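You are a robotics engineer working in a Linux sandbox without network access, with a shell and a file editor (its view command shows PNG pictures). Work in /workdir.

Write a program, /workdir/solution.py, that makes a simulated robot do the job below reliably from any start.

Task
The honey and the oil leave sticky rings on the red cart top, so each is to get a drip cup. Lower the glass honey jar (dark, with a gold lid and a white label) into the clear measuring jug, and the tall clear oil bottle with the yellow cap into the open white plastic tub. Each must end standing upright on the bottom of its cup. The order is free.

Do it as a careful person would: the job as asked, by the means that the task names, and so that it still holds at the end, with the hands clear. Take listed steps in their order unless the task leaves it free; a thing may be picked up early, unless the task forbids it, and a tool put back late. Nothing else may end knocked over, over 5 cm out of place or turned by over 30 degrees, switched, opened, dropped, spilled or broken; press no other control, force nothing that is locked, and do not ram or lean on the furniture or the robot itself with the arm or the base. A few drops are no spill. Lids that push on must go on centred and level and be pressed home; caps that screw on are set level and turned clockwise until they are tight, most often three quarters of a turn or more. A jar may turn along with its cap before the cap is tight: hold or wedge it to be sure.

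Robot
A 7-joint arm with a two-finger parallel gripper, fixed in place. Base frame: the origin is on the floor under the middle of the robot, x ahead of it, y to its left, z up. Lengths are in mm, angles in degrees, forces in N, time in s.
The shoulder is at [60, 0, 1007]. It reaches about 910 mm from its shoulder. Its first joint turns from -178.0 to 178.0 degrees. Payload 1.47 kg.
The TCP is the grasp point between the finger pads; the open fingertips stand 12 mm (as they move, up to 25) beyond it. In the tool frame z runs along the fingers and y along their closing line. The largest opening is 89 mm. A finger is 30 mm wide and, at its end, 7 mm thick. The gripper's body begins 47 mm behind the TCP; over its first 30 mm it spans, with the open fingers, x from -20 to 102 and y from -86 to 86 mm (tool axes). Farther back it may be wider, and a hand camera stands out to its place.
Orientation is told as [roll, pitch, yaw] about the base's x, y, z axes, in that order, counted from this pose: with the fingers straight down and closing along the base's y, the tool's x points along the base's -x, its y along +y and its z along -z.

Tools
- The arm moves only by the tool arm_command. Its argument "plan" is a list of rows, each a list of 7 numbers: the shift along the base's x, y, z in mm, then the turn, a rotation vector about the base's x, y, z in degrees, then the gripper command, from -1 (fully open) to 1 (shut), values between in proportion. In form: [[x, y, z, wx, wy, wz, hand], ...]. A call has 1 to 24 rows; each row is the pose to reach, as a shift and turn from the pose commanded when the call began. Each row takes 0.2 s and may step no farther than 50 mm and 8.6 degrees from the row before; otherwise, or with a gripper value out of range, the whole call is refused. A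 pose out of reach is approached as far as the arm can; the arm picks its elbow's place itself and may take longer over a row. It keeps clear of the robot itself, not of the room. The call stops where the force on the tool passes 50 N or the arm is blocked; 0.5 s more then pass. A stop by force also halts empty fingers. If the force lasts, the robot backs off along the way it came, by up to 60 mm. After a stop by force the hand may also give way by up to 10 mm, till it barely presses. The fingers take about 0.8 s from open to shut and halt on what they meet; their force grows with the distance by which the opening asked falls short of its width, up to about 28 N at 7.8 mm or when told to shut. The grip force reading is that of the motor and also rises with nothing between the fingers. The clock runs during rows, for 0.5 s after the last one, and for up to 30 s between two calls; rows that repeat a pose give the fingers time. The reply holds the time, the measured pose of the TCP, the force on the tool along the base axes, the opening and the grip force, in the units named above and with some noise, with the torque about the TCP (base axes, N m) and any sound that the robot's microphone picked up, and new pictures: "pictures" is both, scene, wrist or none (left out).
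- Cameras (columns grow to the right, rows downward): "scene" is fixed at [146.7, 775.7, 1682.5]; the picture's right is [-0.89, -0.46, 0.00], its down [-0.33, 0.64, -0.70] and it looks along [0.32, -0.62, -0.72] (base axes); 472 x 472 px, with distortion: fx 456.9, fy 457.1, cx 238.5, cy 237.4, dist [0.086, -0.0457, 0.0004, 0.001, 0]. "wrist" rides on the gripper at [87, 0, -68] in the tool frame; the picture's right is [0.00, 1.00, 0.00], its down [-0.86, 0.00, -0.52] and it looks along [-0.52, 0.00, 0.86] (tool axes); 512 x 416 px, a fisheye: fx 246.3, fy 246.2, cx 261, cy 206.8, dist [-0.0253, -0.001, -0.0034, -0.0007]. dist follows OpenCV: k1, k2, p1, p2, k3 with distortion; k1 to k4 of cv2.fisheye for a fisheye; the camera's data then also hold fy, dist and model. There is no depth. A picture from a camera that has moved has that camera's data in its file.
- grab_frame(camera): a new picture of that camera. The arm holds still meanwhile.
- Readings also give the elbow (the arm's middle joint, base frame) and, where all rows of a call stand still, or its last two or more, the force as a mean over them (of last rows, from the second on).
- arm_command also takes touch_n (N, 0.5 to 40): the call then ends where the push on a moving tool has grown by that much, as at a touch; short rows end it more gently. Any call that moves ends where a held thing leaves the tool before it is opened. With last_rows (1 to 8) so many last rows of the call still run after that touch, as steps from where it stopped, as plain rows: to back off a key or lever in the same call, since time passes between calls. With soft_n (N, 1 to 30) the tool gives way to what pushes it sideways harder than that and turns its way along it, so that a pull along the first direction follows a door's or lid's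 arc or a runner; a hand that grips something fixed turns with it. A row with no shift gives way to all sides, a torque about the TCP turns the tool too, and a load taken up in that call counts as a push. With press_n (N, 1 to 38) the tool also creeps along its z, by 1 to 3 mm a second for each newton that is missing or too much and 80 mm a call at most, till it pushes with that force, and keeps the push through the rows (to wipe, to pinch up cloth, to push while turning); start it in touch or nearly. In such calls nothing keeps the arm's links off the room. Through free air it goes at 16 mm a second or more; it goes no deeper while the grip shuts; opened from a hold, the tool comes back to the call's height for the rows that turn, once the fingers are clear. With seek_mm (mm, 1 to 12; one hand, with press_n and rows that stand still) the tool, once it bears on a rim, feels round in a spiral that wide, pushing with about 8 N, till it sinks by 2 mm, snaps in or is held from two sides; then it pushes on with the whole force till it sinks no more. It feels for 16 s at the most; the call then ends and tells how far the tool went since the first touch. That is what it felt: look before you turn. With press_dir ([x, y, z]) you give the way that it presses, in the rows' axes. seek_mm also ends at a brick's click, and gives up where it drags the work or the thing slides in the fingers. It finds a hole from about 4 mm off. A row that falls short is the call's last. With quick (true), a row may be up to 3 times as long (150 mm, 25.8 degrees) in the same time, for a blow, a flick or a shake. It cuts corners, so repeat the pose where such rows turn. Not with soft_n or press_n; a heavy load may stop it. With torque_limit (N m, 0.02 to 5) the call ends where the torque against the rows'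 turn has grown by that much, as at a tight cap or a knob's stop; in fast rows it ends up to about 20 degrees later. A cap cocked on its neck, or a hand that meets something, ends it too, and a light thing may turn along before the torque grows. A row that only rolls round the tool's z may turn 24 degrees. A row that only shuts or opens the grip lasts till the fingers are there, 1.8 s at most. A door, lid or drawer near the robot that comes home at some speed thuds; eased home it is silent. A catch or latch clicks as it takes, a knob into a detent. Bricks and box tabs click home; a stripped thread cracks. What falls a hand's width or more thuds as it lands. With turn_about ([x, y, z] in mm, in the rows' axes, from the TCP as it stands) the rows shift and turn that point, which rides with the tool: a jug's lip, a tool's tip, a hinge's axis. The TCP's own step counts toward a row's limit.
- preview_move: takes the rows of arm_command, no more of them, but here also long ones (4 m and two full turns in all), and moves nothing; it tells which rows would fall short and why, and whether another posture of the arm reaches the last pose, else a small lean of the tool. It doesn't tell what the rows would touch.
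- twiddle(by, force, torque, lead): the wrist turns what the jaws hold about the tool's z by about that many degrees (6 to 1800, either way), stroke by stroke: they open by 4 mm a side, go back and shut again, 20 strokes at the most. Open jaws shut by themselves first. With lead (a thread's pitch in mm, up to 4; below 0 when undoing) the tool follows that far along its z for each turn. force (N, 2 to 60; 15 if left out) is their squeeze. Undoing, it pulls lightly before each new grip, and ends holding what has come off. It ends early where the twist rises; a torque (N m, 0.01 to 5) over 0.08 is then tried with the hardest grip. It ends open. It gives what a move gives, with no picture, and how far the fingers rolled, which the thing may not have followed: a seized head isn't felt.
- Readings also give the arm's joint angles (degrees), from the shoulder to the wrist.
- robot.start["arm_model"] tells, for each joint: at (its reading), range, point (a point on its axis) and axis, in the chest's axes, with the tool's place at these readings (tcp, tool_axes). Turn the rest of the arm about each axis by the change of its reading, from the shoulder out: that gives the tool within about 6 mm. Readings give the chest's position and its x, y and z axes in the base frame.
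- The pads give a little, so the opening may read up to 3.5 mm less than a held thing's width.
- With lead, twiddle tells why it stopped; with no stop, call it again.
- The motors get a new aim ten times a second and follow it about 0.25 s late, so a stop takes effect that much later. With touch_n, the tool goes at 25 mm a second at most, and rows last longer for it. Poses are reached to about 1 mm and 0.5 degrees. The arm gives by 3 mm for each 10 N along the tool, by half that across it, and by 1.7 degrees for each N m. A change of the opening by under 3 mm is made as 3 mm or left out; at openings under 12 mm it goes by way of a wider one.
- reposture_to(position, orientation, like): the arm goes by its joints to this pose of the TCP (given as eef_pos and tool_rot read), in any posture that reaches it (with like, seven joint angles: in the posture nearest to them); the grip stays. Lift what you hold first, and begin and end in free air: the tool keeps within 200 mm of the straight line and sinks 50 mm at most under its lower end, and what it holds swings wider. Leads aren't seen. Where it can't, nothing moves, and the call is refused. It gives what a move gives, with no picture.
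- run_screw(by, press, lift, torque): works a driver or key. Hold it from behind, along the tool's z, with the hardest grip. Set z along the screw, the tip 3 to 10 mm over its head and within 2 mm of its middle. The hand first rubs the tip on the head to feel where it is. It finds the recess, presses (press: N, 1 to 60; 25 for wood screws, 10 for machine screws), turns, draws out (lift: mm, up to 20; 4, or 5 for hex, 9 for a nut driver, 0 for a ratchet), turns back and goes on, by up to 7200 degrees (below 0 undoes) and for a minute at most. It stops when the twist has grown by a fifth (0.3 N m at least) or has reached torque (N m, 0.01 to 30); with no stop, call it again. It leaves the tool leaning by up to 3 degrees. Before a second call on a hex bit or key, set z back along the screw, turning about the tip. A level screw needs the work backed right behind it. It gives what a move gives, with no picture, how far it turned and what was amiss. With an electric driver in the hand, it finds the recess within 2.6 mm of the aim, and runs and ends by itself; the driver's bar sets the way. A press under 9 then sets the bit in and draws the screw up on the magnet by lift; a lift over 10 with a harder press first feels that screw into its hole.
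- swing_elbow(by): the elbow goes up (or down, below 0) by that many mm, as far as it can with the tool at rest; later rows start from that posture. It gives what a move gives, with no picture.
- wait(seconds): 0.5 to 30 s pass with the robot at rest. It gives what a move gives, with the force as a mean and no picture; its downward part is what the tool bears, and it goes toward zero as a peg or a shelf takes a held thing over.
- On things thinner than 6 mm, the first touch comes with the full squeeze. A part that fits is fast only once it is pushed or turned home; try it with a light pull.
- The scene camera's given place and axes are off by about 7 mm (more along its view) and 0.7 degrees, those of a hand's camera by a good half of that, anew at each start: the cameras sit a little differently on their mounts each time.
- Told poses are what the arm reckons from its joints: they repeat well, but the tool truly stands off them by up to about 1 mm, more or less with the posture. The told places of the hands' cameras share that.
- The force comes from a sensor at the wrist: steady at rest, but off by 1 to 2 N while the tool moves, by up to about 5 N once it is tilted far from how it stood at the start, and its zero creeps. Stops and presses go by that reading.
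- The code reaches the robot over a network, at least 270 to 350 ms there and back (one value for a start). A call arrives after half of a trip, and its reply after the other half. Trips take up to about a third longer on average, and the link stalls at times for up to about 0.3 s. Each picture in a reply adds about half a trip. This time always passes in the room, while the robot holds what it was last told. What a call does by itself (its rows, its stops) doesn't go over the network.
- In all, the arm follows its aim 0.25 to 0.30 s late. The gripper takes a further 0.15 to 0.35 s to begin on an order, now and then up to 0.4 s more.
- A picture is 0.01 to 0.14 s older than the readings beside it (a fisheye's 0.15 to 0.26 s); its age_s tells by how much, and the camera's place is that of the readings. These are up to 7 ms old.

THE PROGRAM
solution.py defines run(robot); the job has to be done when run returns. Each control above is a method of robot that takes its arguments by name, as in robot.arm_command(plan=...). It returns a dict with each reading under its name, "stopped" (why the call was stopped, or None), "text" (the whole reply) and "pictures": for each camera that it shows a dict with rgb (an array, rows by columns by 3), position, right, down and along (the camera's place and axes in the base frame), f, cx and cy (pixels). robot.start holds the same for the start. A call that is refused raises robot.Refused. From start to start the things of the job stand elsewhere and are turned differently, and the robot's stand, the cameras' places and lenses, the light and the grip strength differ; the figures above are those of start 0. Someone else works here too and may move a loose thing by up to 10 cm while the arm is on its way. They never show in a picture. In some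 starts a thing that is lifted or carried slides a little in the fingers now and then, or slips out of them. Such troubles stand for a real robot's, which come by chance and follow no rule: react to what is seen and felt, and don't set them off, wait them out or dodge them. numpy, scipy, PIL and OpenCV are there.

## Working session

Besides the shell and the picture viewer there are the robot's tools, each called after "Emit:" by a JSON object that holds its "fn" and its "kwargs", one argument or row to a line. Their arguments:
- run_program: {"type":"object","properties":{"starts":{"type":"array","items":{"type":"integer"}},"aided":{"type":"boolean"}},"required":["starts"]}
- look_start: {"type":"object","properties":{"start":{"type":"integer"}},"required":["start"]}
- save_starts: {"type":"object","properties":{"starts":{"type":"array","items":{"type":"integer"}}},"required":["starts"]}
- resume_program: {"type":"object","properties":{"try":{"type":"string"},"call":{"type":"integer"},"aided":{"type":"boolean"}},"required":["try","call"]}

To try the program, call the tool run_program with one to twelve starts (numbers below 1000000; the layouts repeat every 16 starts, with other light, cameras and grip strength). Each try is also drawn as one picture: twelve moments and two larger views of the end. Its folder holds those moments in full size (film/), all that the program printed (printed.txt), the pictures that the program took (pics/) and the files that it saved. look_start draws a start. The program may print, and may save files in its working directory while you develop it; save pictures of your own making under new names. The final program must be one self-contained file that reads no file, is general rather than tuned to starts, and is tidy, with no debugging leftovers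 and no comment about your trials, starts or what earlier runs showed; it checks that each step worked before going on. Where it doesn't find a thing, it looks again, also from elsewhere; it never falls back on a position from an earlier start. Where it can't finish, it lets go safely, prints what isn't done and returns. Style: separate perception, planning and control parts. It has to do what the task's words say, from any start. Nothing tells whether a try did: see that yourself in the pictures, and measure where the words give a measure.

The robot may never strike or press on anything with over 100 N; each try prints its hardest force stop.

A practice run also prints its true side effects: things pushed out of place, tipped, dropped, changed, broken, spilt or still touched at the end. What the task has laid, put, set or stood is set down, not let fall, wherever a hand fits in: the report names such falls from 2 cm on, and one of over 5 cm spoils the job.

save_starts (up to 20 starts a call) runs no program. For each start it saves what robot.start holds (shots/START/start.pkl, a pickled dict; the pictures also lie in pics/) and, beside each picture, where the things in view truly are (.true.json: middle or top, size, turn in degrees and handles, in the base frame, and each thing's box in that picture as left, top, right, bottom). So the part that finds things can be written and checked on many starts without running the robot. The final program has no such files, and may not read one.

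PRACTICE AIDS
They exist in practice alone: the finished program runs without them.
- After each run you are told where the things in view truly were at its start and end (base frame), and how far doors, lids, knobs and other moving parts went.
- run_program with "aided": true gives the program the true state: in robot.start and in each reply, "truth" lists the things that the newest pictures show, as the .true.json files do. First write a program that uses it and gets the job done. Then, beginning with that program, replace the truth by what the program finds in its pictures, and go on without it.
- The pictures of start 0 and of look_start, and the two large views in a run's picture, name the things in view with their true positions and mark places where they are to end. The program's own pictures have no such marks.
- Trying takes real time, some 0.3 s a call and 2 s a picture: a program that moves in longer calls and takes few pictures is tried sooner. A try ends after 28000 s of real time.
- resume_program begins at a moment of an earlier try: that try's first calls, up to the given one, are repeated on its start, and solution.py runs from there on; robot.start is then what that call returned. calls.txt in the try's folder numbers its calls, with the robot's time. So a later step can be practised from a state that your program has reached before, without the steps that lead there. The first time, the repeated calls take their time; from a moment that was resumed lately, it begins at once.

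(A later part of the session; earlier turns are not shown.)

View /workdir/w/chk_falls.png

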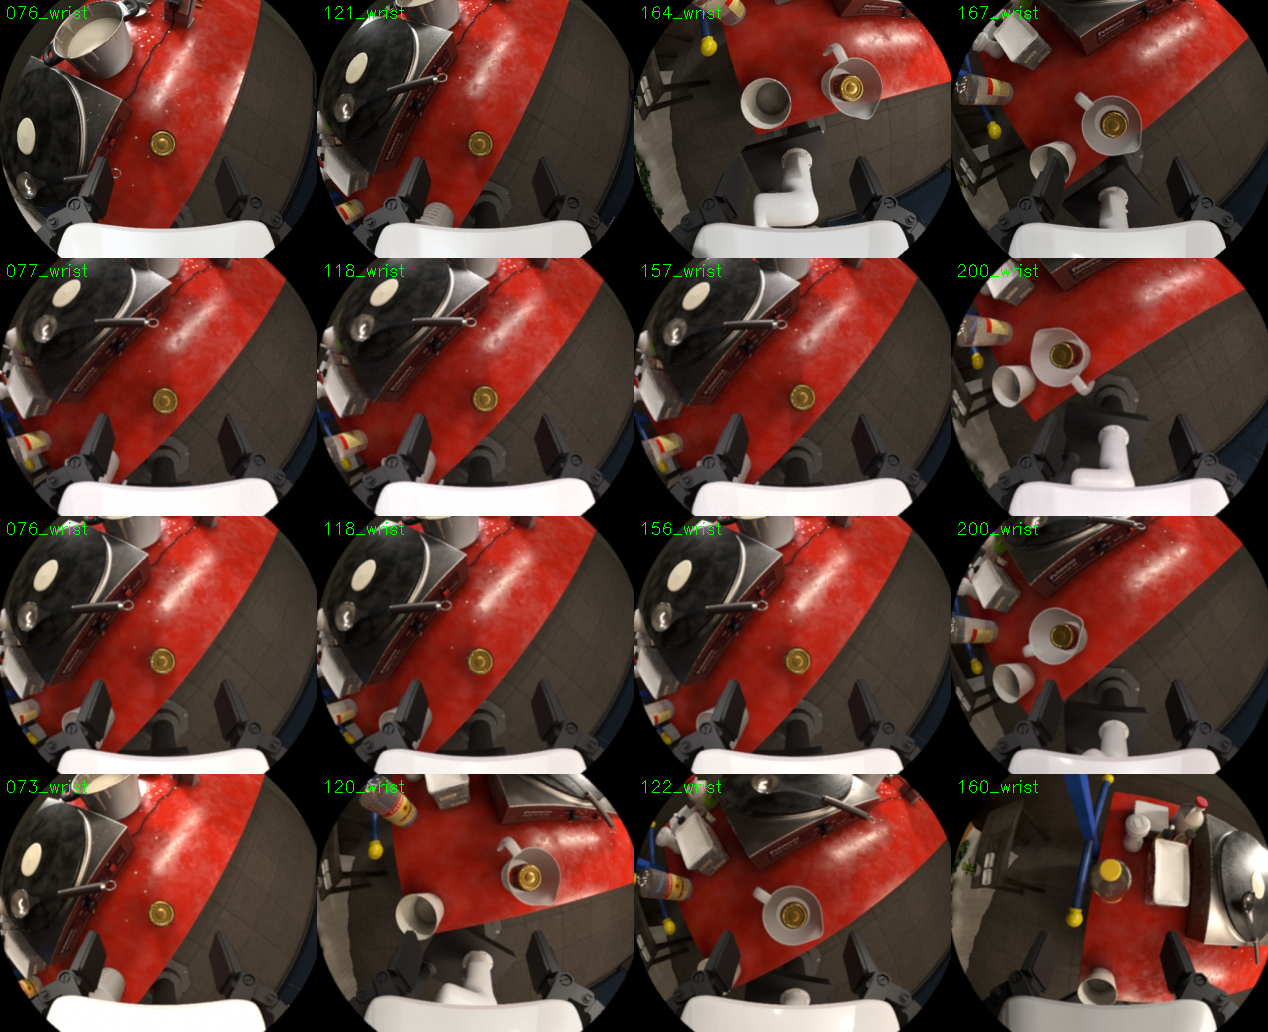

